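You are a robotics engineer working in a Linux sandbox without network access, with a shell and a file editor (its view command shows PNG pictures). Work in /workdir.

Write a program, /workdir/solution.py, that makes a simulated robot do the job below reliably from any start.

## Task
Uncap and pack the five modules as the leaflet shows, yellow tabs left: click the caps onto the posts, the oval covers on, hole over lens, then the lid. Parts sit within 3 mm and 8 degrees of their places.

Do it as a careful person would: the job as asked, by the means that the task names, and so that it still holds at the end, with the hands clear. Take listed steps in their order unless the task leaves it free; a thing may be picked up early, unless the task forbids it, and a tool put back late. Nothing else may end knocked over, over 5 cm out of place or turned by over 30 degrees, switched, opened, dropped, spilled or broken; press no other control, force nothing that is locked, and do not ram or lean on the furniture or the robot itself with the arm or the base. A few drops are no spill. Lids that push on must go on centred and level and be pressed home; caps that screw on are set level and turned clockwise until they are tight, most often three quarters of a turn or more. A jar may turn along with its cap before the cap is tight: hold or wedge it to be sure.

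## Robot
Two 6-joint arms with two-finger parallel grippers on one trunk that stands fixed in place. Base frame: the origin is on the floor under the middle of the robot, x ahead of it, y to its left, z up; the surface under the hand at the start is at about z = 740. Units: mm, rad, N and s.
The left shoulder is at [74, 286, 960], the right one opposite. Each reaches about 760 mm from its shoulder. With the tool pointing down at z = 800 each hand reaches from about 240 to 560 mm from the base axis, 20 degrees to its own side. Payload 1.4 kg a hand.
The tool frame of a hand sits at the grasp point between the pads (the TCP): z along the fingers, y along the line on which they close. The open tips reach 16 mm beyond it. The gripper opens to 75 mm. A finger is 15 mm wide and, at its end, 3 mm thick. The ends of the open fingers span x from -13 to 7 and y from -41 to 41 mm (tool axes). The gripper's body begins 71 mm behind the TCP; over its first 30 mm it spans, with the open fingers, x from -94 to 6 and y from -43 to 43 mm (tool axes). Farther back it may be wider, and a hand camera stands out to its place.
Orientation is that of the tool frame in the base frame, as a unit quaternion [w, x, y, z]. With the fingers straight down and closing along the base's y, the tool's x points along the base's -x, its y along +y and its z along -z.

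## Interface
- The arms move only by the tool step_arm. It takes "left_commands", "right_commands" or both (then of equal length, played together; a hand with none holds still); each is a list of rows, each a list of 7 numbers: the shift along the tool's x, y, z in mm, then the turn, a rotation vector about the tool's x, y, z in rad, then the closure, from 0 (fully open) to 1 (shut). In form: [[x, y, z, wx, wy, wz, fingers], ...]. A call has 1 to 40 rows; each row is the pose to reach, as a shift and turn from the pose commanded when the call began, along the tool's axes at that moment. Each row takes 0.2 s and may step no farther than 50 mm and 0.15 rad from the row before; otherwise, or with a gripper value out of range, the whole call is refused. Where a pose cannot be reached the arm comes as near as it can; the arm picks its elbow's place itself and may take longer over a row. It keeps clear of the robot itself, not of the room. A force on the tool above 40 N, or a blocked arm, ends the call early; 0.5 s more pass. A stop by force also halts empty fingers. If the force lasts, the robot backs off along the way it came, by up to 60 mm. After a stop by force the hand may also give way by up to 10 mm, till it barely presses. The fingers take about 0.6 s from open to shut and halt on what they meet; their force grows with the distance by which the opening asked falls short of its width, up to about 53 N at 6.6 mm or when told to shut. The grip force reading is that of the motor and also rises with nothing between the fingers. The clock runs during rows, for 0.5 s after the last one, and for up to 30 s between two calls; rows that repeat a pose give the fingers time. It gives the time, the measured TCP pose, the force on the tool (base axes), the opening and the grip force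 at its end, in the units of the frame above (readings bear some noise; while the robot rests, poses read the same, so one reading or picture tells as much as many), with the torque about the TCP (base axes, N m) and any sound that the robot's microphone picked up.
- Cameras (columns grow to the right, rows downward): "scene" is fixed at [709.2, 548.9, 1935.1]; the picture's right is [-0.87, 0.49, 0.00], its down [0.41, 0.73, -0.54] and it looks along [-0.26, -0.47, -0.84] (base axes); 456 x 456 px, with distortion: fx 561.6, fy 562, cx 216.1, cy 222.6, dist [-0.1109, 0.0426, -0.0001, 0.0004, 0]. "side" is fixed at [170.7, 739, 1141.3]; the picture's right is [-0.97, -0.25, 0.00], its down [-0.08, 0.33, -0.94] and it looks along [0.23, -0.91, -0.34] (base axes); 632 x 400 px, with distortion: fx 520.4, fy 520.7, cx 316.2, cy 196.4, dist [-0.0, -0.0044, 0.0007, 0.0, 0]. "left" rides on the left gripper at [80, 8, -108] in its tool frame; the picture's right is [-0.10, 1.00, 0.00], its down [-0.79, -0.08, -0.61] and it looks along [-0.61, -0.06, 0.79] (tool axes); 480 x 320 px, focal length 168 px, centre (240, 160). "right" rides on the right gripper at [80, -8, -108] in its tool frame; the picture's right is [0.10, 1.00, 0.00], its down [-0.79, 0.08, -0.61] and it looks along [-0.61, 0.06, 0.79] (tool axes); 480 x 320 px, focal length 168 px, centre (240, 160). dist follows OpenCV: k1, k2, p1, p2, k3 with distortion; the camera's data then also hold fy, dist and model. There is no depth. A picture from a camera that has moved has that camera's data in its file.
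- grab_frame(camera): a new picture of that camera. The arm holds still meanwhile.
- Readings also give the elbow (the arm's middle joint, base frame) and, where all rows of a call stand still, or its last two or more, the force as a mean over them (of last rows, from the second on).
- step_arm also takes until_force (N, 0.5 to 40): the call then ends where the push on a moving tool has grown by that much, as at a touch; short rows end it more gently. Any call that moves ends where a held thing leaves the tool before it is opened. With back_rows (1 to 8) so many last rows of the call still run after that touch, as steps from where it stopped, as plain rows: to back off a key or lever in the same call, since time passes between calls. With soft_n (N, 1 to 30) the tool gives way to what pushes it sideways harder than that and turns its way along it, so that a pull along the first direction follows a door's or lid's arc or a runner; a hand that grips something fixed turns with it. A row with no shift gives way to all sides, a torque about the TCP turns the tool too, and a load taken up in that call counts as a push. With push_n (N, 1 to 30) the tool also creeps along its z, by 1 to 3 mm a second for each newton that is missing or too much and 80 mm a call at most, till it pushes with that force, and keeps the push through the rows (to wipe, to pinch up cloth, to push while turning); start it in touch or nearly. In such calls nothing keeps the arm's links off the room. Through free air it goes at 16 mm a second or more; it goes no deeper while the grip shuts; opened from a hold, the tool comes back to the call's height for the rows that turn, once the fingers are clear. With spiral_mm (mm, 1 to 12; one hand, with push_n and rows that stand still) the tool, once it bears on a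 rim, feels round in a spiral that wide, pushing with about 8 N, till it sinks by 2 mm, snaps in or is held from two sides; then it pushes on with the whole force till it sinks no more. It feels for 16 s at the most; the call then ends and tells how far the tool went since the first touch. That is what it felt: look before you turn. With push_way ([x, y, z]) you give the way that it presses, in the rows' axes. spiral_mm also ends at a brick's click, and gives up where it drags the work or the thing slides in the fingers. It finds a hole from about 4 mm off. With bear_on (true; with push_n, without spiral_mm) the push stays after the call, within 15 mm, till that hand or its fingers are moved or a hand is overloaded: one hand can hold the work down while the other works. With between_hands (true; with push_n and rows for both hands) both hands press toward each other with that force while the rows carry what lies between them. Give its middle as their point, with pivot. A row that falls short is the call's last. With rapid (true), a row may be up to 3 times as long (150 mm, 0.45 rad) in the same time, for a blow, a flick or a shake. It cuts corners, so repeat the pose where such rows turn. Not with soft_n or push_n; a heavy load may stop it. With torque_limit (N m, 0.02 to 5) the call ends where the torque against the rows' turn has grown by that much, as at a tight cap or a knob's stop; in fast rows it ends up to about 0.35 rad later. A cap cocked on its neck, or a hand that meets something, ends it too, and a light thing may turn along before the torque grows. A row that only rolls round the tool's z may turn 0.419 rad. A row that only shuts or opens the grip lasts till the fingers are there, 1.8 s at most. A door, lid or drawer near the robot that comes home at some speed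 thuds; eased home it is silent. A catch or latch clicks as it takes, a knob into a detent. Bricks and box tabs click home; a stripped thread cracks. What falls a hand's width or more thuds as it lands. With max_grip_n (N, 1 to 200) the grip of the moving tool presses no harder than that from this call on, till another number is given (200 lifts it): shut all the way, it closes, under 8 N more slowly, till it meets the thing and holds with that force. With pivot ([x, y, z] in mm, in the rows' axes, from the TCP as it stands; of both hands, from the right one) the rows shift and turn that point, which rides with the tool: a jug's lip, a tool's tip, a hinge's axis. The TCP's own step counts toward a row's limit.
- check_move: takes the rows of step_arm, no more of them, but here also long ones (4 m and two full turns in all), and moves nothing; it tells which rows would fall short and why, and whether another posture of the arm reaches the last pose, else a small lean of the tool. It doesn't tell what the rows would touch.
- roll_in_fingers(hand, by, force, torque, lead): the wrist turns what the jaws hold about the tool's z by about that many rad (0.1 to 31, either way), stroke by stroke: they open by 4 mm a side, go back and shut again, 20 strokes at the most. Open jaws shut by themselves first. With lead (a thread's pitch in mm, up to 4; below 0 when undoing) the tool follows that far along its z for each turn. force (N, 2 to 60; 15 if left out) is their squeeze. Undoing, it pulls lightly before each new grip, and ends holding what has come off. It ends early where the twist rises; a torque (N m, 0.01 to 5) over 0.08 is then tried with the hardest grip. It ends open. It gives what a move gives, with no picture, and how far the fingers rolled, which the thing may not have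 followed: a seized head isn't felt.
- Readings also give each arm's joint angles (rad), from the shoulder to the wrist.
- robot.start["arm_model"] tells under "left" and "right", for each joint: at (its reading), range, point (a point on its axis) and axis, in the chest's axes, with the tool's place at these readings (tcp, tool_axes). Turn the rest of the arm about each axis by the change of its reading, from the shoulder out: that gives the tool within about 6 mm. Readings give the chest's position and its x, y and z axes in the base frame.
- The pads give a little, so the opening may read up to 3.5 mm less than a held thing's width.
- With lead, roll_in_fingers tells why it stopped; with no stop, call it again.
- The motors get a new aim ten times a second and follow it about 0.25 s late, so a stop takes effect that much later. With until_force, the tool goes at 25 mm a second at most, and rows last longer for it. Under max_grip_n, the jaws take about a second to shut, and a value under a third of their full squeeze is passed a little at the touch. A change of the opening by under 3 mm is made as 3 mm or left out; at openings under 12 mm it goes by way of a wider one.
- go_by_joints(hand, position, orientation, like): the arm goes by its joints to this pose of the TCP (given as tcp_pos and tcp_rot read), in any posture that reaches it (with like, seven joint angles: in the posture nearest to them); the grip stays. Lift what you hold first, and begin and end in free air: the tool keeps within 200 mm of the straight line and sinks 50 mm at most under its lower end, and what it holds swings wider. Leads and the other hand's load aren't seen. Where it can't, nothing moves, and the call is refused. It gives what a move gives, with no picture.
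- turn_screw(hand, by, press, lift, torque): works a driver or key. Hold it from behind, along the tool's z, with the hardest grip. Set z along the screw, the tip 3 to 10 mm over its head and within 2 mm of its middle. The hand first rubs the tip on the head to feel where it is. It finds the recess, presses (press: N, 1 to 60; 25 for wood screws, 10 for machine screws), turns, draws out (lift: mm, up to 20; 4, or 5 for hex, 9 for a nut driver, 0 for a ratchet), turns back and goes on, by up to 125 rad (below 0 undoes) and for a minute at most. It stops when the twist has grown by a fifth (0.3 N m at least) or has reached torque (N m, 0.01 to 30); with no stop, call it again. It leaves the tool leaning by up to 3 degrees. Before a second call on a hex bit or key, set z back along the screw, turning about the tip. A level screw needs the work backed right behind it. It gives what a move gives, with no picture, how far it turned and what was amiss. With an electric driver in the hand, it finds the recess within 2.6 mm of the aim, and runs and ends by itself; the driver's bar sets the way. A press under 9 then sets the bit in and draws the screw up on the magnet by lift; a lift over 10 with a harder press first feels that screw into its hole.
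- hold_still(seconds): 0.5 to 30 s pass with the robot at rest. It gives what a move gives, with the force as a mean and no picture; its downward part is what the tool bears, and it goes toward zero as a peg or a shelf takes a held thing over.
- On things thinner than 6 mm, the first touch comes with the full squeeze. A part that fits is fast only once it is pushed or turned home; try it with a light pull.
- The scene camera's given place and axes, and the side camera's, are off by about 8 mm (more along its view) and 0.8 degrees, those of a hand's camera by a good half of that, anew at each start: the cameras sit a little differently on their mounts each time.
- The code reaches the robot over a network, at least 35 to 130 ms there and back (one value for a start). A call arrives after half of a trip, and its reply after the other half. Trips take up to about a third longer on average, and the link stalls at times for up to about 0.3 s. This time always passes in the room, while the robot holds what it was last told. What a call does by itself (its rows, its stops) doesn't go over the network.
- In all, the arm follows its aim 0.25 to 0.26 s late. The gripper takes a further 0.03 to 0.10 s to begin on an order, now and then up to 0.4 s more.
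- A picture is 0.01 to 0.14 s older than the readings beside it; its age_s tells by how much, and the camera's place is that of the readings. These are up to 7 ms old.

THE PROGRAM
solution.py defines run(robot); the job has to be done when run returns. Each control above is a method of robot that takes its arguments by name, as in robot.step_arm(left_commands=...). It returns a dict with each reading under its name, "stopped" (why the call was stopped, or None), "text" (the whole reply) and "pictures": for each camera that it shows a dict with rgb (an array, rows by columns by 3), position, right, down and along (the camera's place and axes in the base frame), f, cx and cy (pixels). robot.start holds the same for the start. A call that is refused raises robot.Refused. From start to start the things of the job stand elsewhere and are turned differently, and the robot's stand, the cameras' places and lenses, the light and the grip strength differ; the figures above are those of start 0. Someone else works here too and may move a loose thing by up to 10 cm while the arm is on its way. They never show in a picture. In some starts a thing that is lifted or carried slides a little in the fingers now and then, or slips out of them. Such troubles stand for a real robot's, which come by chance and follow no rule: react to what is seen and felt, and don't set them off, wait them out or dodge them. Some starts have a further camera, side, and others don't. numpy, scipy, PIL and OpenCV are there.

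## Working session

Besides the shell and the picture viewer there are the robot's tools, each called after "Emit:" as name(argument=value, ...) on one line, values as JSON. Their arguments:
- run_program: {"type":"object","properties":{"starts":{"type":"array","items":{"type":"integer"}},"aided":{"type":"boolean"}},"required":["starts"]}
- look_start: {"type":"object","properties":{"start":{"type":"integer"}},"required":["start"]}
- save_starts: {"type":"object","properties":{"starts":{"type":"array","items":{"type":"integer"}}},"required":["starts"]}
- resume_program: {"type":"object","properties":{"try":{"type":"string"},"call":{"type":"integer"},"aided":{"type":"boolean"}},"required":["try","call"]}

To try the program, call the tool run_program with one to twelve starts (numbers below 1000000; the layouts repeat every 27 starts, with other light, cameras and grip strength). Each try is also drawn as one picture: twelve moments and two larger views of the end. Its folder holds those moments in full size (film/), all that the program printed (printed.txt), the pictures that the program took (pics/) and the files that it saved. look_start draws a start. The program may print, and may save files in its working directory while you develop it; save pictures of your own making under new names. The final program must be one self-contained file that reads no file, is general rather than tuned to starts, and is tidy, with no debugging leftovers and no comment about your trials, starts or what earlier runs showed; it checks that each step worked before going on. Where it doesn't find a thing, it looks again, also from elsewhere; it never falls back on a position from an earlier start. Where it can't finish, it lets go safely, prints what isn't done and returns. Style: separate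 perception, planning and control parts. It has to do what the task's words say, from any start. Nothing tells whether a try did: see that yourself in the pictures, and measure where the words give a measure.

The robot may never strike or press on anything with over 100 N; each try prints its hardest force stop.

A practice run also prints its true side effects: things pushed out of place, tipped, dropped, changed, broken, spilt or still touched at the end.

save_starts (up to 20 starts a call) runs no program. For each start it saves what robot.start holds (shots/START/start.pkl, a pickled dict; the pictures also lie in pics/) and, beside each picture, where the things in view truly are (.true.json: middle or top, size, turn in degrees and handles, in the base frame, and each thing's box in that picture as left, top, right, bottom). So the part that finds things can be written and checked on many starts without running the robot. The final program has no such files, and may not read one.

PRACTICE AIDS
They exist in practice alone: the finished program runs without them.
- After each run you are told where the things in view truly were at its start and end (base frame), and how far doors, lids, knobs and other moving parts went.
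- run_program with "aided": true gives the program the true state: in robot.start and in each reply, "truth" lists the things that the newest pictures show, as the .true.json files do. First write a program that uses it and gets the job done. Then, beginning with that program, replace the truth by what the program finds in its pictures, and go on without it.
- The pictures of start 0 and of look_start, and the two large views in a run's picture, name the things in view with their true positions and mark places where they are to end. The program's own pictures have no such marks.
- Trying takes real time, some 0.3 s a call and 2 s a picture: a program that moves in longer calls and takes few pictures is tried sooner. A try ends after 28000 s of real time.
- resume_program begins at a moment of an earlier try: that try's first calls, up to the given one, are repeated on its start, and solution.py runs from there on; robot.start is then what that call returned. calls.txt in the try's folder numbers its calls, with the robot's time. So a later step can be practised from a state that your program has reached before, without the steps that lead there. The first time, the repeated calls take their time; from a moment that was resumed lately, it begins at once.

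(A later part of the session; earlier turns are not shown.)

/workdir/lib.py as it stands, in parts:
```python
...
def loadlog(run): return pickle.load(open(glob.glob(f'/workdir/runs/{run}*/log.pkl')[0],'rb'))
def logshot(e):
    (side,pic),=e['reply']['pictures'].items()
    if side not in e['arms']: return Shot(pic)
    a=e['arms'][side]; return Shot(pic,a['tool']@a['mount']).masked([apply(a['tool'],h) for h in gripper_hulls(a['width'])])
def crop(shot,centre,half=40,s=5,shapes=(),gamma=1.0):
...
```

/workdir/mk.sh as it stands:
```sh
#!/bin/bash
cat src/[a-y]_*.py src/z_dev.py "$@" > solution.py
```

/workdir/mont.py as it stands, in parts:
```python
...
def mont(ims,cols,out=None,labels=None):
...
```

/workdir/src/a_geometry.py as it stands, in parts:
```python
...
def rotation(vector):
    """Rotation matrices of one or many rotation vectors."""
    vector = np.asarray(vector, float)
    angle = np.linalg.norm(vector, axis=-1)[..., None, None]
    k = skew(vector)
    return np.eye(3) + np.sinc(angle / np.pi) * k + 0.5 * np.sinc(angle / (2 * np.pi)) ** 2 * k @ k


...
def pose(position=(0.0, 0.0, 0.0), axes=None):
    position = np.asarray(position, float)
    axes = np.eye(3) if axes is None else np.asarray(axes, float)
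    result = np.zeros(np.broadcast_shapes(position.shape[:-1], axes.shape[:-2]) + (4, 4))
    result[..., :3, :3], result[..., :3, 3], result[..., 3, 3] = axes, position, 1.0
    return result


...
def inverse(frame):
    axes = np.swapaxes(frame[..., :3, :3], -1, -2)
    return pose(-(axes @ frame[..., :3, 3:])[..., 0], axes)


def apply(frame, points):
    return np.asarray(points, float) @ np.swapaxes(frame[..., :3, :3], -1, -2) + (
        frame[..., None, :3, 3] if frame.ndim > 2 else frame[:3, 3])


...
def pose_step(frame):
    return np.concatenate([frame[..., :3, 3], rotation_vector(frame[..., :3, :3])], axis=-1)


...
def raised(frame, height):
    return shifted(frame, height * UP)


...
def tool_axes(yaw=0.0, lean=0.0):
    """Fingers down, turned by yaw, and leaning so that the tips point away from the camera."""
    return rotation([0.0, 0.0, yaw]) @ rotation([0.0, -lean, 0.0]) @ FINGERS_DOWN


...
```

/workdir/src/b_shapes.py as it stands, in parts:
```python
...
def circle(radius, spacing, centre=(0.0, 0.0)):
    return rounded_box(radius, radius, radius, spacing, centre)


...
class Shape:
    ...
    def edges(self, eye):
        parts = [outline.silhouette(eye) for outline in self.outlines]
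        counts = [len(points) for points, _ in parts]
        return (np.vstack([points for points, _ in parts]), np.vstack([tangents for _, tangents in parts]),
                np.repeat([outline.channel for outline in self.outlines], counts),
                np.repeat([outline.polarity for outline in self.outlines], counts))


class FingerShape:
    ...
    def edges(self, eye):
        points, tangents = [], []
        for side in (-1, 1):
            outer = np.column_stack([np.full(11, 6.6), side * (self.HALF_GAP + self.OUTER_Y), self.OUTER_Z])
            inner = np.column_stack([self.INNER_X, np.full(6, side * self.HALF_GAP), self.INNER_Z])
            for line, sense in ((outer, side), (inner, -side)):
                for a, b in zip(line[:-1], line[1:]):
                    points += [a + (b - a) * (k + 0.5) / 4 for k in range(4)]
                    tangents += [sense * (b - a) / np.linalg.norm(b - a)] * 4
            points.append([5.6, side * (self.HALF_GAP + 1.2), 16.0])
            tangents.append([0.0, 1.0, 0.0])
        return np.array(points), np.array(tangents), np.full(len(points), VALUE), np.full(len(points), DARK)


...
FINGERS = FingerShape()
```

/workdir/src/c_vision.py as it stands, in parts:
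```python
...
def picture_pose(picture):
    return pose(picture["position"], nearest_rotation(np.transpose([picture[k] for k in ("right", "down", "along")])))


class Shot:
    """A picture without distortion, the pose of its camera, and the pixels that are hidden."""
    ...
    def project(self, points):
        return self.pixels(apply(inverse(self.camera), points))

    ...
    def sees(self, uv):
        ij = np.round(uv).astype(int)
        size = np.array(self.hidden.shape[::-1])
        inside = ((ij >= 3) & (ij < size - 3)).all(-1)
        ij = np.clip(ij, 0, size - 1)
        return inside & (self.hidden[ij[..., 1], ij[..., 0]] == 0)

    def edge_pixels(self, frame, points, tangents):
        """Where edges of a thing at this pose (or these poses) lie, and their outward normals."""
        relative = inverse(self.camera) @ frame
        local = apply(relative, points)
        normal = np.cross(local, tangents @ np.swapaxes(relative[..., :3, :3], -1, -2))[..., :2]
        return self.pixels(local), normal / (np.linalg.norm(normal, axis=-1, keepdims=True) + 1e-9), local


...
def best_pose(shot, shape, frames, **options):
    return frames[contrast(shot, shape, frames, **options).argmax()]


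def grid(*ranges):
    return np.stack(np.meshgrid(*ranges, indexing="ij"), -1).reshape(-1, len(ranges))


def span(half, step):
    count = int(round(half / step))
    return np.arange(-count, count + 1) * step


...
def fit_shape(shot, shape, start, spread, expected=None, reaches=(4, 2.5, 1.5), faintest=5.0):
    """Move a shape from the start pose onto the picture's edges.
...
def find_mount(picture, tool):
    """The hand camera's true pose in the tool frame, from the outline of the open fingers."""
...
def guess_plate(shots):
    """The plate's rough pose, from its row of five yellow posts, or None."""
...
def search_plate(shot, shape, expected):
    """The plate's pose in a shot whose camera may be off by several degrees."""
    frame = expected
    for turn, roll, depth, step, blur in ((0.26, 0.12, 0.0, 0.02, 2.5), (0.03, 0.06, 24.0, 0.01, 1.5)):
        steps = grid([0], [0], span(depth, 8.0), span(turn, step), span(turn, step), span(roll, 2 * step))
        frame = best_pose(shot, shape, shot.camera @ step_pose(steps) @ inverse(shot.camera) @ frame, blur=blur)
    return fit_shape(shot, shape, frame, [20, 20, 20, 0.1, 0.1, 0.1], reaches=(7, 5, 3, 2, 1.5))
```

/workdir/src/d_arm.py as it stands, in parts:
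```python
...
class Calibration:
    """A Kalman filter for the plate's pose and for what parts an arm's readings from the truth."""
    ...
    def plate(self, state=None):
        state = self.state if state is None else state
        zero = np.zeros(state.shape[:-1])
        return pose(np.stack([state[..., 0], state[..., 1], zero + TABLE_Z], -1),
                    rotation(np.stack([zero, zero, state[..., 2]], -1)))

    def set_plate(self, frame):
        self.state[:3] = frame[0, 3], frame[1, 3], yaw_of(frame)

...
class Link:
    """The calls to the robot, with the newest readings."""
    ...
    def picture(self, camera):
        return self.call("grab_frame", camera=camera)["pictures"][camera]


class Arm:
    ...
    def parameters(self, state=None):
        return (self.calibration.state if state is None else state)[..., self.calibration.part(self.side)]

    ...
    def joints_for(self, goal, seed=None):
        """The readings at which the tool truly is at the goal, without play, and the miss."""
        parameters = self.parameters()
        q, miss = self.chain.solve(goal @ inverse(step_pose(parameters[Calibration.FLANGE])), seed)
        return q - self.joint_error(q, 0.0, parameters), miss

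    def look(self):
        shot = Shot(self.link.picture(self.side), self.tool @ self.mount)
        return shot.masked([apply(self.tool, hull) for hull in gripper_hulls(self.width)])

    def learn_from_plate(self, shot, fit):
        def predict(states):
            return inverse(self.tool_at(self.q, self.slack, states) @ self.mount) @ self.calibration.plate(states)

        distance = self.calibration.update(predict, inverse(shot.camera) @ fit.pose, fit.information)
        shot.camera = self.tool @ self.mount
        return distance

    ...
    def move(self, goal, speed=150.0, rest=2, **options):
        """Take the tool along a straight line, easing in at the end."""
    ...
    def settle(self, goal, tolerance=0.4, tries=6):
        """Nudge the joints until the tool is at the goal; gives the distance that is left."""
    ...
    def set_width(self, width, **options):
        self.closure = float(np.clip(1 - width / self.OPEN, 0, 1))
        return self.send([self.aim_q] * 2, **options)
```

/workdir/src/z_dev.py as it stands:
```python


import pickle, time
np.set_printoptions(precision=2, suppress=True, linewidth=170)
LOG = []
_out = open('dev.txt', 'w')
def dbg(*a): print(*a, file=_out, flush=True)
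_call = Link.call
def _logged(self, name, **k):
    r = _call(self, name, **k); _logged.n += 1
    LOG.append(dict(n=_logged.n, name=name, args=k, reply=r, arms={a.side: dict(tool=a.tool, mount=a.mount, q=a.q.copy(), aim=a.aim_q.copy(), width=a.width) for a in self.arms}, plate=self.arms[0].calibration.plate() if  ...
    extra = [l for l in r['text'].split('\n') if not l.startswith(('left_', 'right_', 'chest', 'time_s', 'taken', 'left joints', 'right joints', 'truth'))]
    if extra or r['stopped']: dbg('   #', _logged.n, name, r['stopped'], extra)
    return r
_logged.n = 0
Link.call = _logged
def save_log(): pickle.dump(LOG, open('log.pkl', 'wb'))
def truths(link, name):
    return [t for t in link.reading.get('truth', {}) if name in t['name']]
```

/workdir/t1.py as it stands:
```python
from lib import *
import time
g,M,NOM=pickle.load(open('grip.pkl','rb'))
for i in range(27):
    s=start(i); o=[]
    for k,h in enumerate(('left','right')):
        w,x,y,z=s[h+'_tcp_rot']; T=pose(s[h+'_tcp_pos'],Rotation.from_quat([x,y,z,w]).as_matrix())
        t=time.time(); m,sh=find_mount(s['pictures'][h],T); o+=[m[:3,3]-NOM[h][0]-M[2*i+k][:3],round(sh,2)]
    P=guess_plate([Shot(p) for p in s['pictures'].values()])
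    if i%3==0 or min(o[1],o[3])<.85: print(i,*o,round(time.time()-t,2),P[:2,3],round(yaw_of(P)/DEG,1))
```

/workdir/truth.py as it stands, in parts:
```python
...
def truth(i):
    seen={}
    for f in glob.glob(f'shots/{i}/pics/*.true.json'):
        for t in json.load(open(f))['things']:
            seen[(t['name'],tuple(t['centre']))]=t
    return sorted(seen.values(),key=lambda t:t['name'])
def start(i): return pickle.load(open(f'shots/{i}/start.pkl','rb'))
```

View /workdir/start0/pics/000_scene.png

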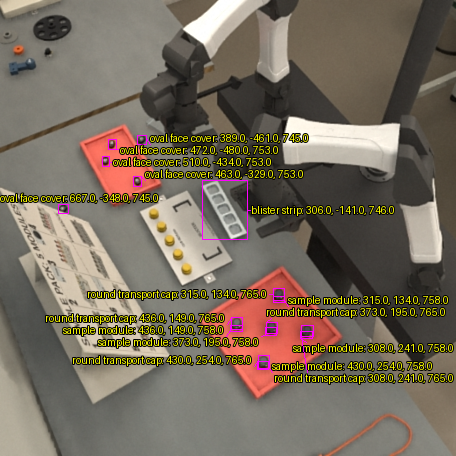

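```bash
cd /workdir; cat g2.py; cat mont.py plot.py truth.py; ls v | head -80; ls runs
```

```text
from devlib import *; from truth import *; from edge import *; from mont import *
from scipy.optimize import least_squares
from scipy.sparse import lil_matrix
data=[]
for i in range(27):
    s=start(i)
    for h in('left','right'):
        C=Cam(s['pictures'][h]); R=q2R(s[h+'_tcp_rot']); p=np.array(s[h+'_tcp_pos'])
        data.append(dict(h=h,Rc=R.T@C.R,pc=R.T@(C.p-p),img=C.rgb.astype(np.float32).max(2),rgb=C.rgb))
NOM={}
for h in('left','right'):
    d=[x for x in data if x['h']==h]; u,_,v=np.linalg.svd(sum(x['Rc'] for x in d)); NOM[h]=(np.mean([x['pc'] for x in d],0),u@v)
    print(h,NOM[h][0],np.round(NOM[h][1].T,4).tolist(),np.std([x['pc'] for x in d],0))
def proj(h,m,P):
    p,R=NOM[h]; X=(P-p-m[:3])@(rv(m[3:])@R); return X[:,:2]/X[:,2:]*168+[239.5,159.5]
ZO=np.array([14.5,8,0,-8,-14,-20,-26,-32,-37,-42,-46.]); ZI=np.array([14,8,0,-8,-18,-28.])
def unp(g): return g[:11],g[11:22],g[22:28],g[28:31]
def curves(g):
    t,xo,xi,co=unp(g); out=[]
    for s in(-1,1):
        out.append((np.c_[xo,s*(37.5+t),ZO],s)); out.append((np.c_[xi,np.full(6,s*37.5),ZI],-s))
        out.append((np.array([[5.5,s*38.2,16],[5.5,s*39.2,16]]),s))
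    return out
def pts(g):
    P=[];T=[]
    for V,s in curves(g):
        for a,b in zip(V[:-1],V[1:]):
            n=1 if len(V)==2 else 4
            for k in range(n): P.append(a+(b-a)*(k+.5)/n); T.append((b-a)*s if len(V)>2 else np.array([0,-1.,0]))
    return np.array(P),np.array(T)
def geo(h,m,g):
    P,T=pts(g); uv=proj(h,m,P); t=proj(h,m,P+1e-2*T)-uv; t/=np.linalg.norm(t,axis=1)[:,None]; return uv,np.c_[t[:,1],-t[:,0]]*np.where(np.abs(T[:,2])<1e-9,-1,1)[:,None]
# init from hand annotation
p,R=NOM['left']; m0=np.zeros(6)
ann=lambda L:np.array(L)/1.9+[40,60]
r=least_squares(lambda m:np.r_[(proj('left',np.r_[m,0,0,0],np.array([[5.5,-38.7,16],[5.5,38.7,16],[6.5,-59.8,-65],[6.5,59.8,-65]]))-ann([(292,152),(465,139),(145,299),(637,307)])).ravel()],np.zeros(3)); print(r.x,r.fun)
def bp(uv,ax,val):
    d=np.c_[(uv-[240,160])/168,np.ones(len(uv))]@R.T; o=p+r.x; return o+d*((val-o[ax])/d[:,ax:ax+1])
A=bp(ann([(467,139),(478,158),(500,180),(540,205),(590,243),(612,272),(637,307)]),0,6.5); print(A)
g=np.r_[np.interp(-ZO,-A[:,2],A[:,1]-37.5),np.full(11,6.5),-5-(16-ZI)*0.75,0,0,0]; g0=g.copy()
M=np.zeros((len(data),6))
for k,d in enumerate(data):
    im=cv2.GaussianBlur(np.log(d['img']+15),(0,0),1.2); best=(-9,)
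    for a in np.arange(-12,12.1,1.5):
      for b in np.arange(-12,12.1,1.5):
        pc=NOM[d['h']][1]
        for c in np.arange(-24,24.1,3):
            m=np.r_[pc@[a,b,c],0,0,0]
            if a==-12 and b==-12 and c==-24: P,_=pts(g); _,n=geo(d['h'],np.zeros(6),g)
            uv=proj(d['h'],m,P); f=lambda x:im[x[:,1].round().astype(int).clip(0,319),x[:,0].round().astype(int).clip(0,479)]
            sc=np.minimum(f(uv+2*n)-f(uv-2*n),0.5).mean()
            if sc>best[0]: best=(sc,m)
    M[k]=best[1]
for it,reach in enumerate([4,3,2,1.5]):
    obs=[]
    for k,d in enumerate(data):
        uv,n=geo(d['h'],M[k],g); off,st=find_edges(d['img'],uv,n,reach,1); obs.append((uv+off[:,None]*n,n,(st>8)*1.0))
    N=len(obs[0][0])
    def f(x):
        gg=x[:31]; MM=x[31:].reshape(-1,6); P,_=pts(gg)
        return np.concatenate([np.r_[((proj(d['h'],MM[k],P)-obs[k][0])*obs[k][1]).sum(1)*obs[k][2]/0.3,MM[k]/[6,6,6,.005,.005,.005]] for k,d in enumerate(data)]+[(gg[11:22]-6.5)/0.05,(gg-g0)/20])
    sp=lil_matrix((len(data)*(N+6)+42,31+6*len(data))); sp[:,:31]=1
    for k in range(len(data)): sp[k*(N+6):(k+1)*(N+6),31+6*k:37+6*k]=1
    from ba import ba_step
    for _ in range(3):
        def res(k,gg,m): return np.r_[((proj(data[k]['h'],M[k]+m,pts(gg)[0])-obs[k][0])*obs[k][1]).sum(1)*obs[k][2],0.3*(M[k]+m)/[6,6,6,.006,.006,.006]]
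        g,X,sd=ba_step(res,g,len(data),6,np.r_[np.full(11,20),np.full(11,.01),np.full(9,20)],g0,[100]*3+[1]*3,eps_m=[1e-3]*3+[1e-5]*3); M+=X
    e=np.concatenate([res(k,g,np.zeros(6)) for k in range(len(data))]); print(it,np.median(abs(e)),e.std())
print(*unp(g),sep='\n')
Mc=np.array([np.r_[NOM[d['h']][1].T@m[:3],np.degrees(NOM[d['h']][1].T@m[3:])] for d,m in zip(data,M)]); print('mean',Mc.mean(0),'std',Mc.std(0),'max',abs(Mc).max(0))
print(M[34],M[35],M[48],M[49],sep='\n')
pickle.dump((g,M,NOM),open('grip.pkl','wb'))
ims=[]
for k in (0,1,13,30):
    d=data[k]; im=cv2.resize(d['rgb'][90:280,50:430,::-1],None,fx=2,fy=2,interpolation=cv2.INTER_CUBIC); uv,n=geo(d['h'],M[k],g)
    for u in uv: cv2.circle(im,tuple(((u-[50,90]+.5)*2*16-8).astype(int)),14,(0,255,0),-1,cv2.LINE_AA,4)
    ims.append(im)
mont(ims,2,'v/a.png')
import sys,cv2,numpy as np
def mont(ims,cols,out=None,labels=None):
    h=max(i.shape[0] for i in ims); w=max(i.shape[1] for i in ims)
    rows=(len(ims)+cols-1)//cols
    M=np.zeros((rows*h,cols*w,3),np.uint8)
    for k,i in enumerate(ims):
        if i.ndim==2: i=cv2.cvtColor(i,cv2.COLOR_GRAY2BGR)
        r,c=divmod(k,cols); M[r*h:r*h+i.shape[0],c*w:c*w+i.shape[1]]=i
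        if labels: cv2.putText(M,str(labels[k]),(c*w+4,r*h+16),0,0.55,(0,255,255),2)
    if out: cv2.imwrite(out,M)
    return M
import numpy as np,cv2
COL=[(200,0,0),(0,0,220),(0,150,0),(0,140,220),(160,0,160),(120,120,0),(0,0,0),(120,120,120)]
def plot(series,title='',w=450,h=300,dots=True,lines=True):
    im=np.full((h,w,3),255,np.uint8)
    X=np.concatenate([np.asarray(s[0],float) for s in series]);Y=np.concatenate([np.asarray(s[1],float) for s in series])
    x0,x1,y0,y1=X.min(),X.max()+1e-9,Y.min(),Y.max()+1e-9
    f=lambda x,y:(int(45+(x-x0)/(x1-x0)*(w-55)),int(h-20-(y-y0)/(y1-y0)*(h-40)))
    for k in range(5):
        y=y0+(y1-y0)*k/4; cv2.line(im,f(x0,y),f(x1,y),(225,)*3); cv2.putText(im,'%.3g'%y,(0,f(x0,y)[1]+4),0,0.38,(0,0,0))
        x=x0+(x1-x0)*k/4; cv2.line(im,f(x,y0),f(x,y1),(225,)*3); cv2.putText(im,'%.4g'%x,(f(x,y0)[0]-18,h-5),0,0.38,(0,0,0))
    for k,s in enumerate(series):
        P=[f(x,y) for x,y in zip(s[0],s[1])]
        if lines: cv2.polylines(im,[np.array(P)],False,COL[k%8],1,cv2.LINE_AA)
        if dots:
            for p in P: cv2.circle(im,p,2,COL[k%8],-1)
    cv2.putText(im,title,(50,14),0,0.5,(0,0,0)); return im
import json,glob,pickle
def truth(i):
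    seen={}
    for f in glob.glob(f'shots/{i}/pics/*.true.json'):
        for t in json.load(open(f))['things']:
            seen[(t['name'],tuple(t['centre']))]=t
    return sorted(seen.values(),key=lambda t:t['name'])
def start(i): return pickle.load(open(f'shots/{i}/start.pkl','rb'))
a.png
b.png
c.png
m0.png
m1.png
m2.png
003_start7
004_start0
005_start0
005_start5
006_start0
006_start15
006_start3
006_start8
007_start17
007_start24
```

```bash
cd /workdir; cat > t2.py <<'E'
from lib import *
s=start(0); h='left'
w,x,y,z=s[h+'_tcp_rot']; T=pose(s[h+'_tcp_pos'],Rotation.from_quat([x,y,z,w]).as_matrix())
pic=s['pictures'][h]; nominal=inverse(T)@picture_pose(pic); print(nominal)
shot=Shot(pic,np.eye(4)); P,t,_,_=FINGERS.edges(None); uv,n,_=shot.edge_pixels(inverse(nominal),P,t)
im=cv2.resize(pic['rgb'][...,::-1],None,fx=2,fy=2)
for u,m in zip(uv,n): cv2.line(im,tuple((u*2).astype(int)),tuple((u*2+m*8).astype(int)),(0,255,0)); cv2.circle(im,tuple((u*2).astype(int)),1,(0,0,255),-1)
P=guess_plate([Shot(p) for p in s['pictures'].values()]); sh=Shot(pic)
Q,t,_,_=BARE_PLATE.edges(apply(inverse(P),sh.eye)); uv,n,_=sh.edge_pixels(P,Q,t)
for u,m in zip(uv,n): cv2.line(im,tuple((u*2).astype(int)),tuple((u*2+m*5).astype(int)),(255,255,0)); cv2.circle(im,tuple((u*2).astype(int)),1,(0,0,255),-1)
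cv2.imwrite('v/a.png',im)
E
python3 t2.py
```

```text
[[  -0.1    -0.79   -0.61   79.89]
 [   1.     -0.08   -0.06    7.81]
 [   0.     -0.61    0.79 -108.18]
 [   0.      0.      0.      1.  ]]
```

View /workdir/v/a.png

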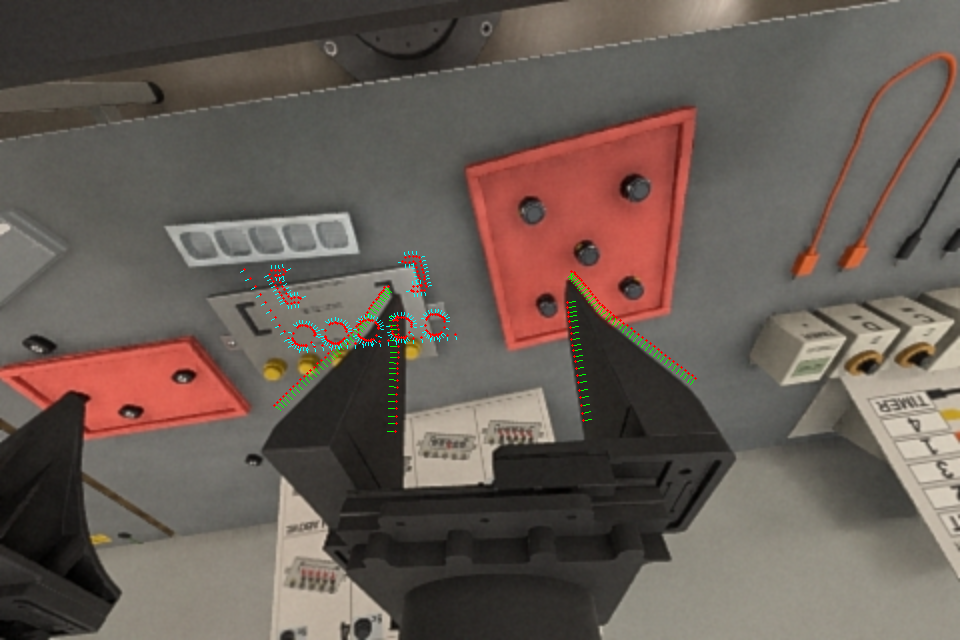

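```bash
cd /workdir; sed -i 's/for line, sense in ((outer, side), (inner, -side)):/for line, sense in ((outer, -side), (inner, side)):/; s/tangents.append(\[0.0, 1.0, 0.0\])/tangents.append([0.0, -1.0, 0.0])/' src/b_shapes.py; python3 t1.py; python3 - <<'E'
from lib import *
s=start(0); h='left'
w,x,y,z=s[h+'_tcp_rot']; T=pose(s[h+'_tcp_pos'],Rotation.from_quat([x,y,z,w]).as_matrix())
pic=s['pictures'][h]; nominal=inverse(T)@picture_pose(pic)
shot=Shot(pic,np.eye(4)); P,t,_,_=FINGERS.edges(None); uv,n,_=shot.edge_pixels(inverse(nominal),P,t); print(n[-1],n[60])
E
```

```text
0 [ 1.33  0.04 -2.02] 1.0 [ 1.13 -0.22 -1.83] 0.98 0.26 [ 463.37 -123.15] -0.2
3 [ 1.21  0.22 -1.93] 0.98 [ 1.34  0.25 -1.91] 0.99 0.19 [433.3  -10.72] 3.9
6 [ 1.29 -0.08 -2.04] 0.97 [ 1.38  0.33 -1.92] 0.98 0.19 [420.75 -73.63] 0.6
9 [ 1.35 -0.31 -1.99] 0.98 [ 1.4   0.25 -1.97] 1.0 0.19 [471.7  117.73] 2.1
12 [ 1.21  0.46 -2.  ] 1.0 [ 1.31  0.06 -1.93] 1.0 0.15 [472.45  86.87] 0.0
15 [ 1.26  0.19 -2.02] 0.98 [ 1.57  0.63 -2.03] 1.0 0.19 [467.99  46.96] -0.4
18 [ 1.39  0.12 -1.94] 1.0 [ 1.29 -0.29 -1.84] 0.98 0.19 [472.34 -46.46] -0.1
21 [ 1.31 -0.11 -1.87] 1.0 [ 1.17  0.05 -1.92] 0.99 0.18 [463.34 -99.8 ] -0.6
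24 [ 1.24  0.32 -1.9 ] 0.99 [ 1.22 -0.04 -2.05] 1.0 0.18 [413.23 -22.59] 0.4
[-0.08 -1.  ] [-0.08 -1.  ]
```

```bash
cd /workdir; cat > x_common.py <<'E'

def view_pose(target, yaw, lean, distance, off=20 * DEG):
    axes = tool_axes(yaw, lean)
    eye = np.asarray(target) - distance * axes @ [-np.sin(off), 0, np.cos(off)]
    return pose(eye - axes @ [80, 0, -108], axes)

def setup(robot):
    link = Link(robot); cal = Calibration()
    arms = {s: Arm(link, s, cal) for s in ('left', 'right')}
    for s, a in arms.items():
        a.mount, sh = find_mount(robot.start['pictures'][s], a.read_pose)
    P = guess_plate([Shot(p) for k, p in robot.start['pictures'].items() if k in ('scene', 'side')])
    cal.set_plate(P)
    return link, cal, arms

def park(a):
    y = 1 if a.side == 'left' else -1
    a.move(pose([330, 330 * y, 950], tool_axes(0, 0)), speed=200)

def azimuth(a, p):
    return np.arctan2(p[1] - a.chain.base[1], p[0] - a.chain.base[0])

def calibrate(a, cal):
    first = True
    for dyaw, lean, dist, off in ((0, 15, 290, 18), (35, 25, 240, 15), (-35, 25, 240, 15), (0, 35, 210, 12), (0, 5, 230, 30), (50, 5, 220, 22), (-50, 10, 220, 22), (0, 20, 200, 16)):
        centre = apply(cal.plate(), [-35, 0, 8])
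        for extra in range(0, 40, 5):
            az = azimuth(a, centre)
            goal = view_pose(centre, az + dyaw * DEG, 0, dist, off * DEG)
            tilt = rotation(np.array([np.sin(az), -np.cos(az), 0]) * (lean + extra) * DEG)
            goal = pose(centre) @ pose(axes=tilt) @ pose(-centre) @ goal
            q, miss = a.joints_for(goal)
            if miss < 1 and q[2] > 0.5 and (q > a.chain.low + .05).all() and (q < a.chain.high - .05).all(): break
        else:
            dbg('skip'); continue
        a.move(goal, speed=200, rest=3)
        shot = a.look()
        fit = search_plate(shot, BARE_PLATE, cal.plate())
        before = pose_step(inverse(cal.plate()) @ fit.pose)
        d = a.learn_from_plate(shot, fit)
        dbg(a.side, 'extra', extra, 'z', round(goal[2, 3]), 'share %.2f %d' % (fit.share, fit.matched), 'dist %.1f' % d, before[:3], before[3:] / DEG, 'plate', cal.state[:2], round(cal.state[2] / DEG, 2), 'off', a.parameters()[:6] * 1e3)
E
cat > e4.py <<'E'
def run(robot):
    link, cal, arms = setup(robot); L, R = arms['left'], arms['right']
    try:
        park(R); calibrate(L, cal)
        mods = sorted(truths(link, 'sample module') or [t for t in robot.start['truth'] if 'module' in t['name']], key=lambda t: t['centre'][0])
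        dbg(robot.start['truth'][:2])
        mods = sorted([t for t in robot.start['truth'] if t['name'] == 'sample module'], key=lambda t: -t['centre'][0])
        for t in mods:
            p = np.array([*t['centre'][:2], 748.0]); az = azimuth(L, p)
            L.move(pose(p + [0, 0, 90], tool_axes(az, 0)))
            shot = L.look()
            st = best_pose(shot, CAPPED_MODULE, pose(p + grid(span(12, 1), span(12, 1), [0])))
            fit = fit_shape(shot, CAPPED_MODULE, st, [5, 5, .1, .001, .001, .001])
            dbg('mod', p, fit.pose[:3, 3] - p, round(fit.share, 2))
        p = fit.pose[:3, 3]
        goal = pose(p + [0, 0, 29], tool_axes(az, 0))
        L.set_width(45)
        L.move(raised(goal, 15)); dbg('left', L.settle(raised(goal, 15)), (L.tool - raised(goal, 15))[:3, 3])
        shot = L.look(); fit = fit_shape(shot, CAPPED_MODULE, fit.pose, [5, 5, .1, .001, .001, .001]); dbg(fit.pose[:3, 3] - p, fit.share)
        L.move(goal, speed=40); dbg((L.tool - goal)[:3, 3]); dbg('left', L.settle(goal), (L.tool - goal)[:3, 3])
        L.look()
        r = L.set_width(0, max_grip_n=20); dbg('width', L.width, r['left_finger_force']); L.look()
        L.move(raised(goal, 10), speed=20); L.look()
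        L.move(raised(goal, 60), speed=50); L.look(); dbg('width', L.width)
        link.picture('side')
    finally:
        save_log()
E
./mk.sh x_common.py e4.py
```

```text
(no output)
```

Emit:
run_program(starts=[0], aided=true)

```text
start 0: the program ran to its end; ended at 76 s after 51 calls; force stops 0; side effects: strip cap is still touched; picture: runs/008_start0/film.png
truly, at the start (base frame, mm): blister strip middle [306.0, -141.0, 746.0], turned -94.0 degrees; sample module middle [430.0, 254.0, 758.0], turned -49.0 degrees; sample module middle [436.0, 149.0, 758.0], turned -144.0 degrees; sample module middle [373.0, 195.0, 758.0], turned 26.0 degrees; sample module middle [308.0, 241.0, 758.0], turned -104.0 degrees; sample module middle [315.0, 134.0, 758.0], turned 76.0 degrees; round transport cap middle [430.0, 254.0, 765.0], turned -49.0 degrees; oval face cover middle [667.0, -348.0, 745.0], turned 122.0 degrees; round transport cap middle [436.0, 149.0, 765.0], turned -144.0 degrees; oval face cover middle [463.0, -329.0, 753.0], turned 175.0 degrees; round transport cap middle [373.0, 195.0, 765.0], turned 26.0 degrees; oval face cover middle [510.0, -434.0, 753.0], turned 150.0 degrees; round transport cap middle [308.0, 241.0, 765.0], turned -104.0 degrees; oval face cover middle [389.0, -461.0, 745.0], turned 115.0 degrees; round transport cap middle [315.0, 134.0, 765.0], turned 76.0 degrees; oval face cover middle [472.0, -480.0, 753.0], turned -41.0 degrees
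truly, at the end (base frame, mm): blister strip middle [306.0, -141.0, 746.0], turned -94.0 degrees; sample module middle [430.0, 254.0, 758.0], turned -49.0 degrees; sample module middle [436.0, 149.0, 758.0], turned -144.0 degrees; sample module middle [373.0, 195.0, 758.0], turned 26.0 degrees; sample module middle [309.0, 240.0, 818.0], turned -104.0 degrees; sample module middle [315.0, 134.0, 758.0], turned 76.0 degrees; round transport cap middle [430.0, 254.0, 765.0], turned -49.0 degrees; oval face cover middle [667.0, -348.0, 745.0], turned 122.0 degrees; round transport cap middle [436.0, 149.0, 765.0], turned -144.0 degrees; oval face cover middle [463.0, -329.0, 753.0], turned 175.0 degrees; round transport cap middle [373.0, 195.0, 765.0], turned 26.0 degrees; oval face cover middle [510.0, -434.0, 753.0], turned 150.0 degrees; round transport cap middle [309.0, 240.0, 825.0], turned -104.0 degrees; oval face cover middle [389.0, -461.0, 745.0], turned 115.0 degrees; round transport cap middle [315.0, 134.0, 765.0], turned 76.0 degrees; oval face cover middle [472.0, -480.0, 753.0], turned -41.0 degrees
```

```bash
cd /workdir; cut -c1-220 runs/008_start0/dev.txt; python3 - <<'E'
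from lib import *
L=loadlog('008'); P=[e for e in L if e['name']=='grab_frame']
ims=[list(e['reply']['pictures'].values())[0]['rgb'][...,::-1] for e in P[-6:]]
mont([cv2.resize(i,(640,427)) for i in ims],2,'v/a.png',[e['n'] for e in P[-6:]])
E
```

```text
left extra 0 z 908 share 0.85 171 dist 2.5 [ 11.49 -36.45  22.55] [-6.21 -3.23  0.22] plate [ 453.39 -121.04] -0.09 off [-0.16  7.05  4.81 92.33 27.46 -8.6 ]
left extra 0 z 866 share 0.92 205 dist 5.1 [-3.64  3.8   0.34] [0.37 0.14 0.04] plate [ 452.05 -119.76] 0.67 off [  0.85  12.72  -8.58 109.29  31.75   6.62]
left extra 0 z 866 share 0.92 201 dist 3.0 [0.09 2.2  0.44] [0.21 0.16 0.11] plate [ 452.53 -120.59] 0.25 off [  0.15  14.9  -11.42 109.99  26.22  -2.51]
left extra 0 z 849 share 0.84 161 dist 2.5 [-0.39 -0.43  0.97] [-0.03 -0.21 -0.04] plate [ 452.04 -120.25] 0.34 off [  0.28  16.23 -12.85 112.84  26.28  -0.67]
left extra 5 z 832 share 0.90 172 dist 3.5 [-0.98  1.08 -2.29] [ 0.14  0.24 -0.03] plate [ 451.12 -119.22] 0.35 off [  0.35  19.92  -9.61 112.55  26.59   0.  ]
left extra 10 z 840 share 0.93 201 dist 2.9 [-0.15  1.16 -0.39] [0.55 0.02 0.13] plate [ 451.57 -119.78] 0.3 off [  0.37  21.78 -10.19 108.95  26.54  -0.8 ]
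left extra 5 z 840 share 0.93 193 dist 2.5 [0.36 1.2  0.06] [ 0.29  0.28 -0.  ] plate [ 452.08 -120.39] 0.34 off [  0.37  23.01 -11.53 107.46  24.66  -0.49]
left extra 0 z 836 share 0.90 174 dist 3.2 [-0.04 -1.57 -0.22] [-0.08  0.05 -0.03] plate [ 452.36 -120.84] 0.29 off [  0.26  25.89 -14.21 108.15  24.33  -1.69]
[{'name': 'blister strip', 'centre': [306.0, -141.0, 746.0], 'size': [179.0, 44.0, 12.0], 'yaw': -94.0, 'tilt': 0, 'foot_top_z': [740.0, 751.0]}, {'name': 'sample module', 'centre': [430.0, 254.0, 758.0], 'size': [25.0, 
mod [436. 149. 748.] [-13.19  -1.34  -0.  ] 0.42
mod [430. 254. 748.] [-12.25   2.87  -0.  ] 0.36
mod [373. 195. 748.] [-15.11  -0.34   0.  ] 0.52
mod [315. 134. 748.] [-12.3   -4.67  -0.  ] 0.34
mod [308. 241. 748.] [-11.31   0.26  -0.  ] 0.42
left 0.35511649355999503 [-0.33  0.13  0.02]
[-1.05 -1.49  0.  ] 0.48
[-0.86  1.04 -0.52]
left 0.7256403004154783 [-0.62  0.28  0.24]
width 23.5 15.8
width 23.5
```

View /workdir/v/a.png

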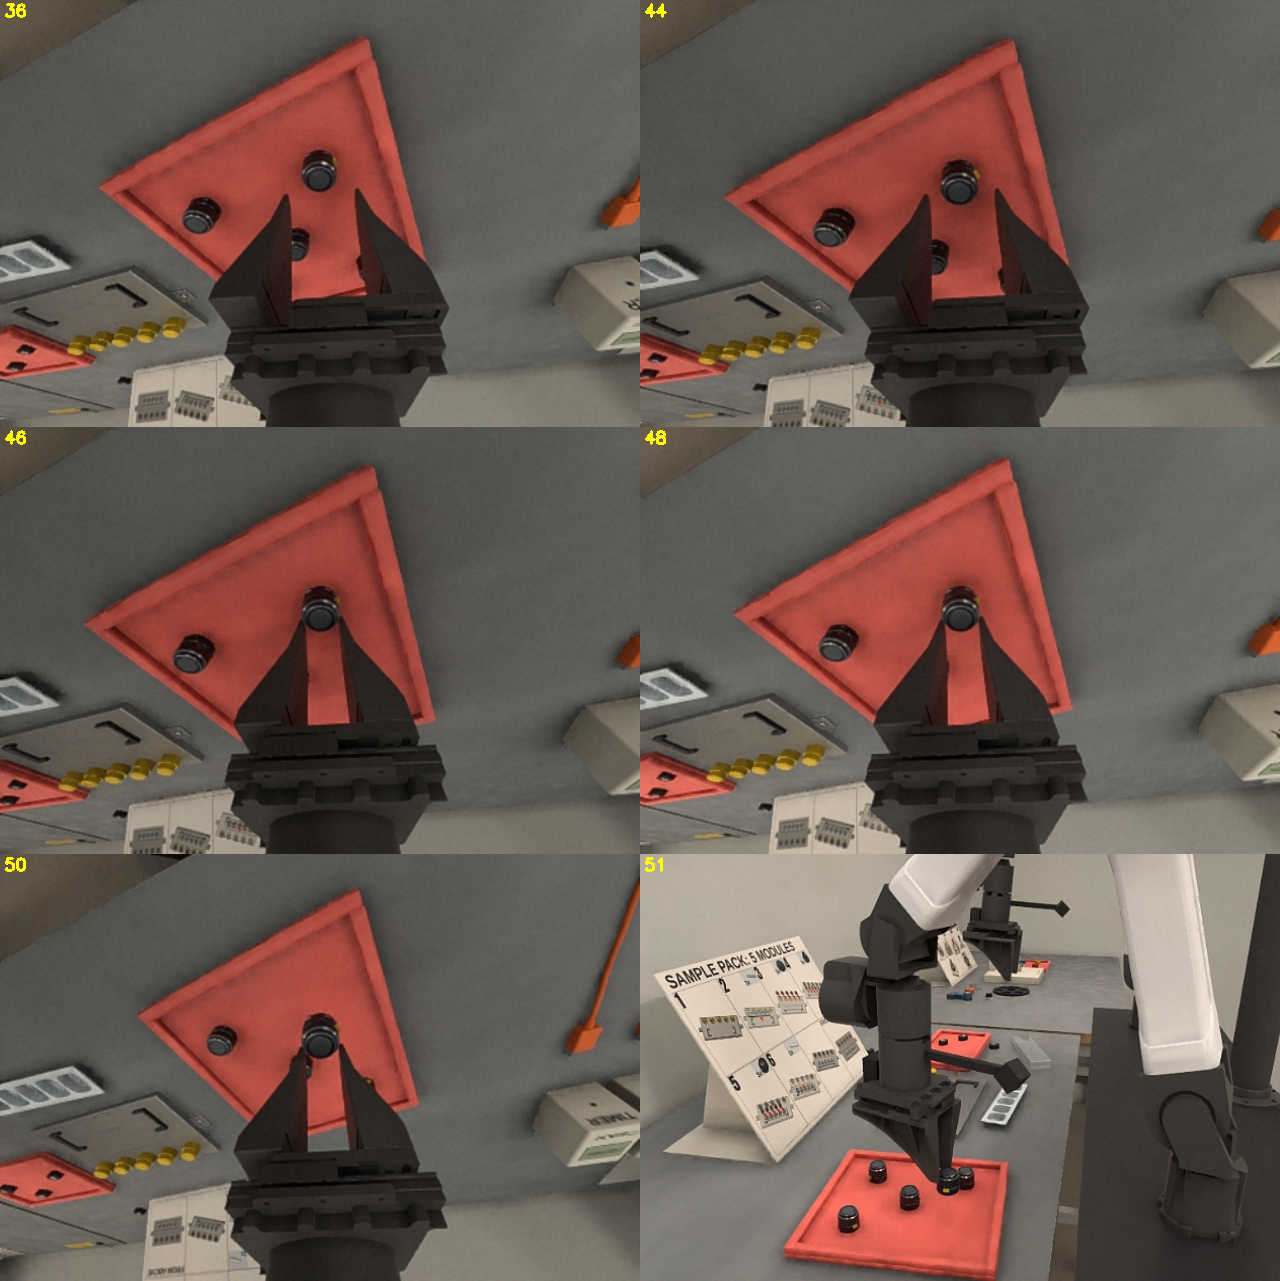

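```bash
cd /workdir; python3 - <<'E'
from lib import *
L=loadlog('008'); P=[e for e in L if e['name']=='grab_frame']
mods=[np.array([*t['centre'][:2],748.]) for t in truth(0) if t['name']=='sample module']
ims=[]
for e in [P[1],P[7],P[8],P[12],P[13],P[14]]:
    sh=logshot(e); ims.append(crop(sh,[240,130],(200,120),2,[(BARE_PLATE,e['plate'])]+[(CAPPED_MODULE,pose(m)) for m in mods]))
mont(ims,2,'v/a.png')
E
```

```text
(no output)
```

View /workdir/v/a.png

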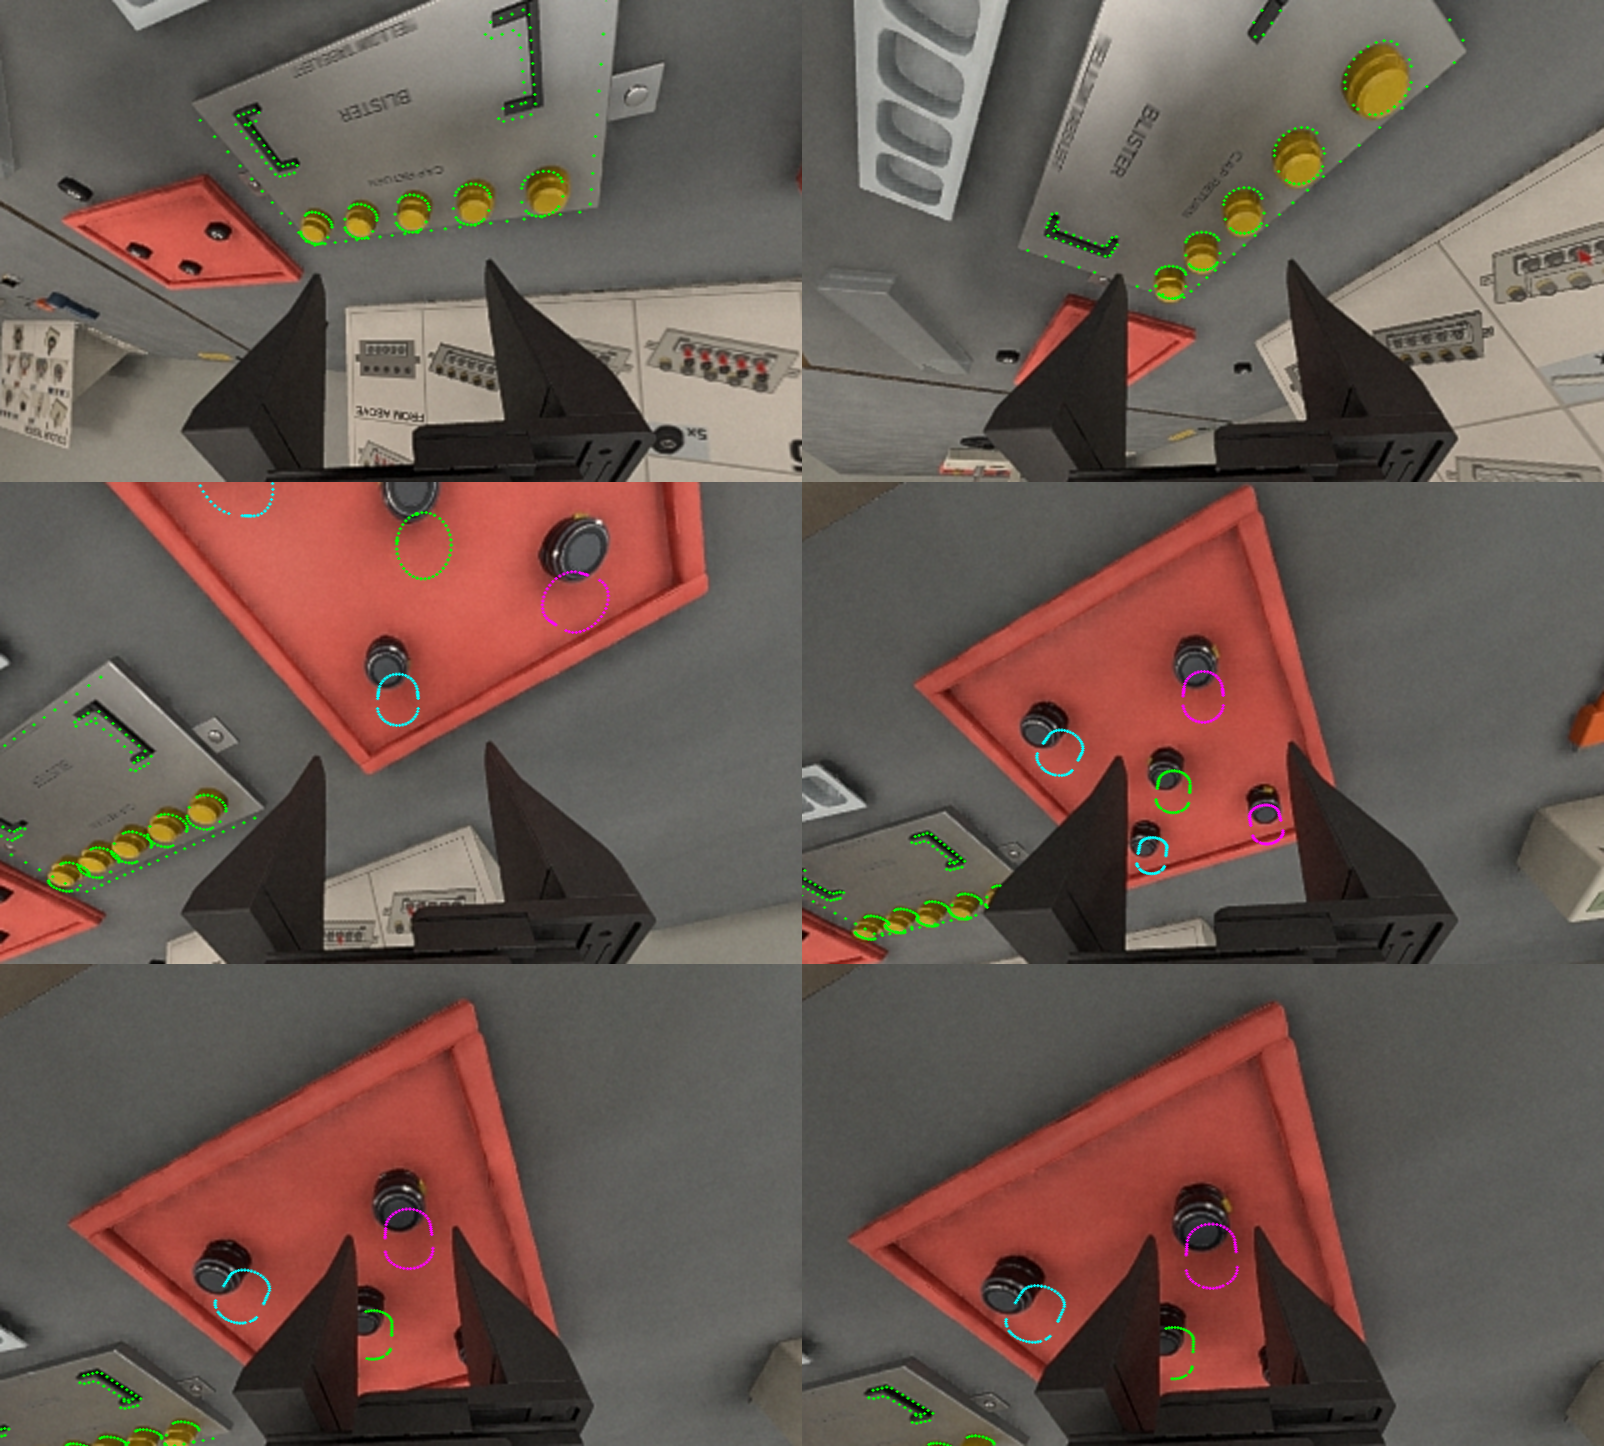

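```bash
cd /workdir; python3 - <<'E'
from lib import *
L=loadlog('008'); P=[e for e in L if e['name']=='grab_frame']
mods=[np.array([*t['centre'][:2],748.]) for t in truth(0) if t['name']=='sample module']
for e in P[:14]:
    sh=logshot(e); fit=search_plate(sh,BARE_PLATE,e['plate'])
    c0=sh.camera.copy()
    sh.camera=P[-2]['plate']@inverse(fit.pose)@sh.camera
    o=[]
    for m in mods:
        if not sh.sees(sh.project(m+[-20,0,10])): continue
        st=best_pose(sh,CAPPED_MODULE,pose(m+[-15,0,0]+grid(span(20,1),span(20,1),[0])))
        f=fit_shape(sh,CAPPED_MODULE,st,[5,5,.1,.001,.001,.001]); 
        if f.share>.6:o.append((f.pose[:2,3]-m[:2]).round(1).tolist())
    print(e['n'],round(fit.share,2),fit.matched,(sh.camera-c0)[:3,3],o)
print(mods)
E
```

```text
3 0.85 171 [-9.05 11.45  2.18] []
5 0.92 205 [ 1.55 -3.27 -1.34] []
7 0.92 201 [ 0.9  -1.71 -1.23] []
9 0.84 161 [ 0.6  -0.08 -0.41] []
11 0.9 172 [ 0.55 -1.16  1.45] []
13 0.93 201 [ 1.47 -0.42 -0.14] []
16 0.93 193 [-0.51 -1.27 -0.95] []
18 0.9 174 [0.18 0.92 0.26] []
20 0.85 198 [ 0.4  -4.04 -0.56] [[-20.2, -1.6], [-19.4, -0.5], [-18.9, -1.6]]
22 0.72 75 [-29.29 -21.47   5.34] [[-38.8, -5.0], [-31.0, -5.5], [-35.1, -8.9], [-29.8, -10.1]]
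24 0.78 153 [ 0.19 -3.77 -1.75] [[-22.4, -1.4], [-19.7, -0.5], [-19.6, -0.5], [-19.0, -2.5], [-19.0, 0.4]]
26 0.45 34 [ -4.07 -24.67  21.43] [[-0.5, -18.0], [-15.3, -14.7]]
28 0.76 146 [ 0.97 -3.93 -4.25] [[-21.1, -0.8], [-21.0, -0.5], [-19.6, -0.6], [-19.4, -1.6], [-19.5, -0.1]]
36 0.74 157 [ 1.31 -4.08 -2.42] [[-21.2, -0.6], [-20.4, -0.4]]
[array([430., 254., 748.]), array([436., 149., 748.]), array([373., 195., 748.]), array([308., 241., 748.]), array([315., 134., 748.])]
```

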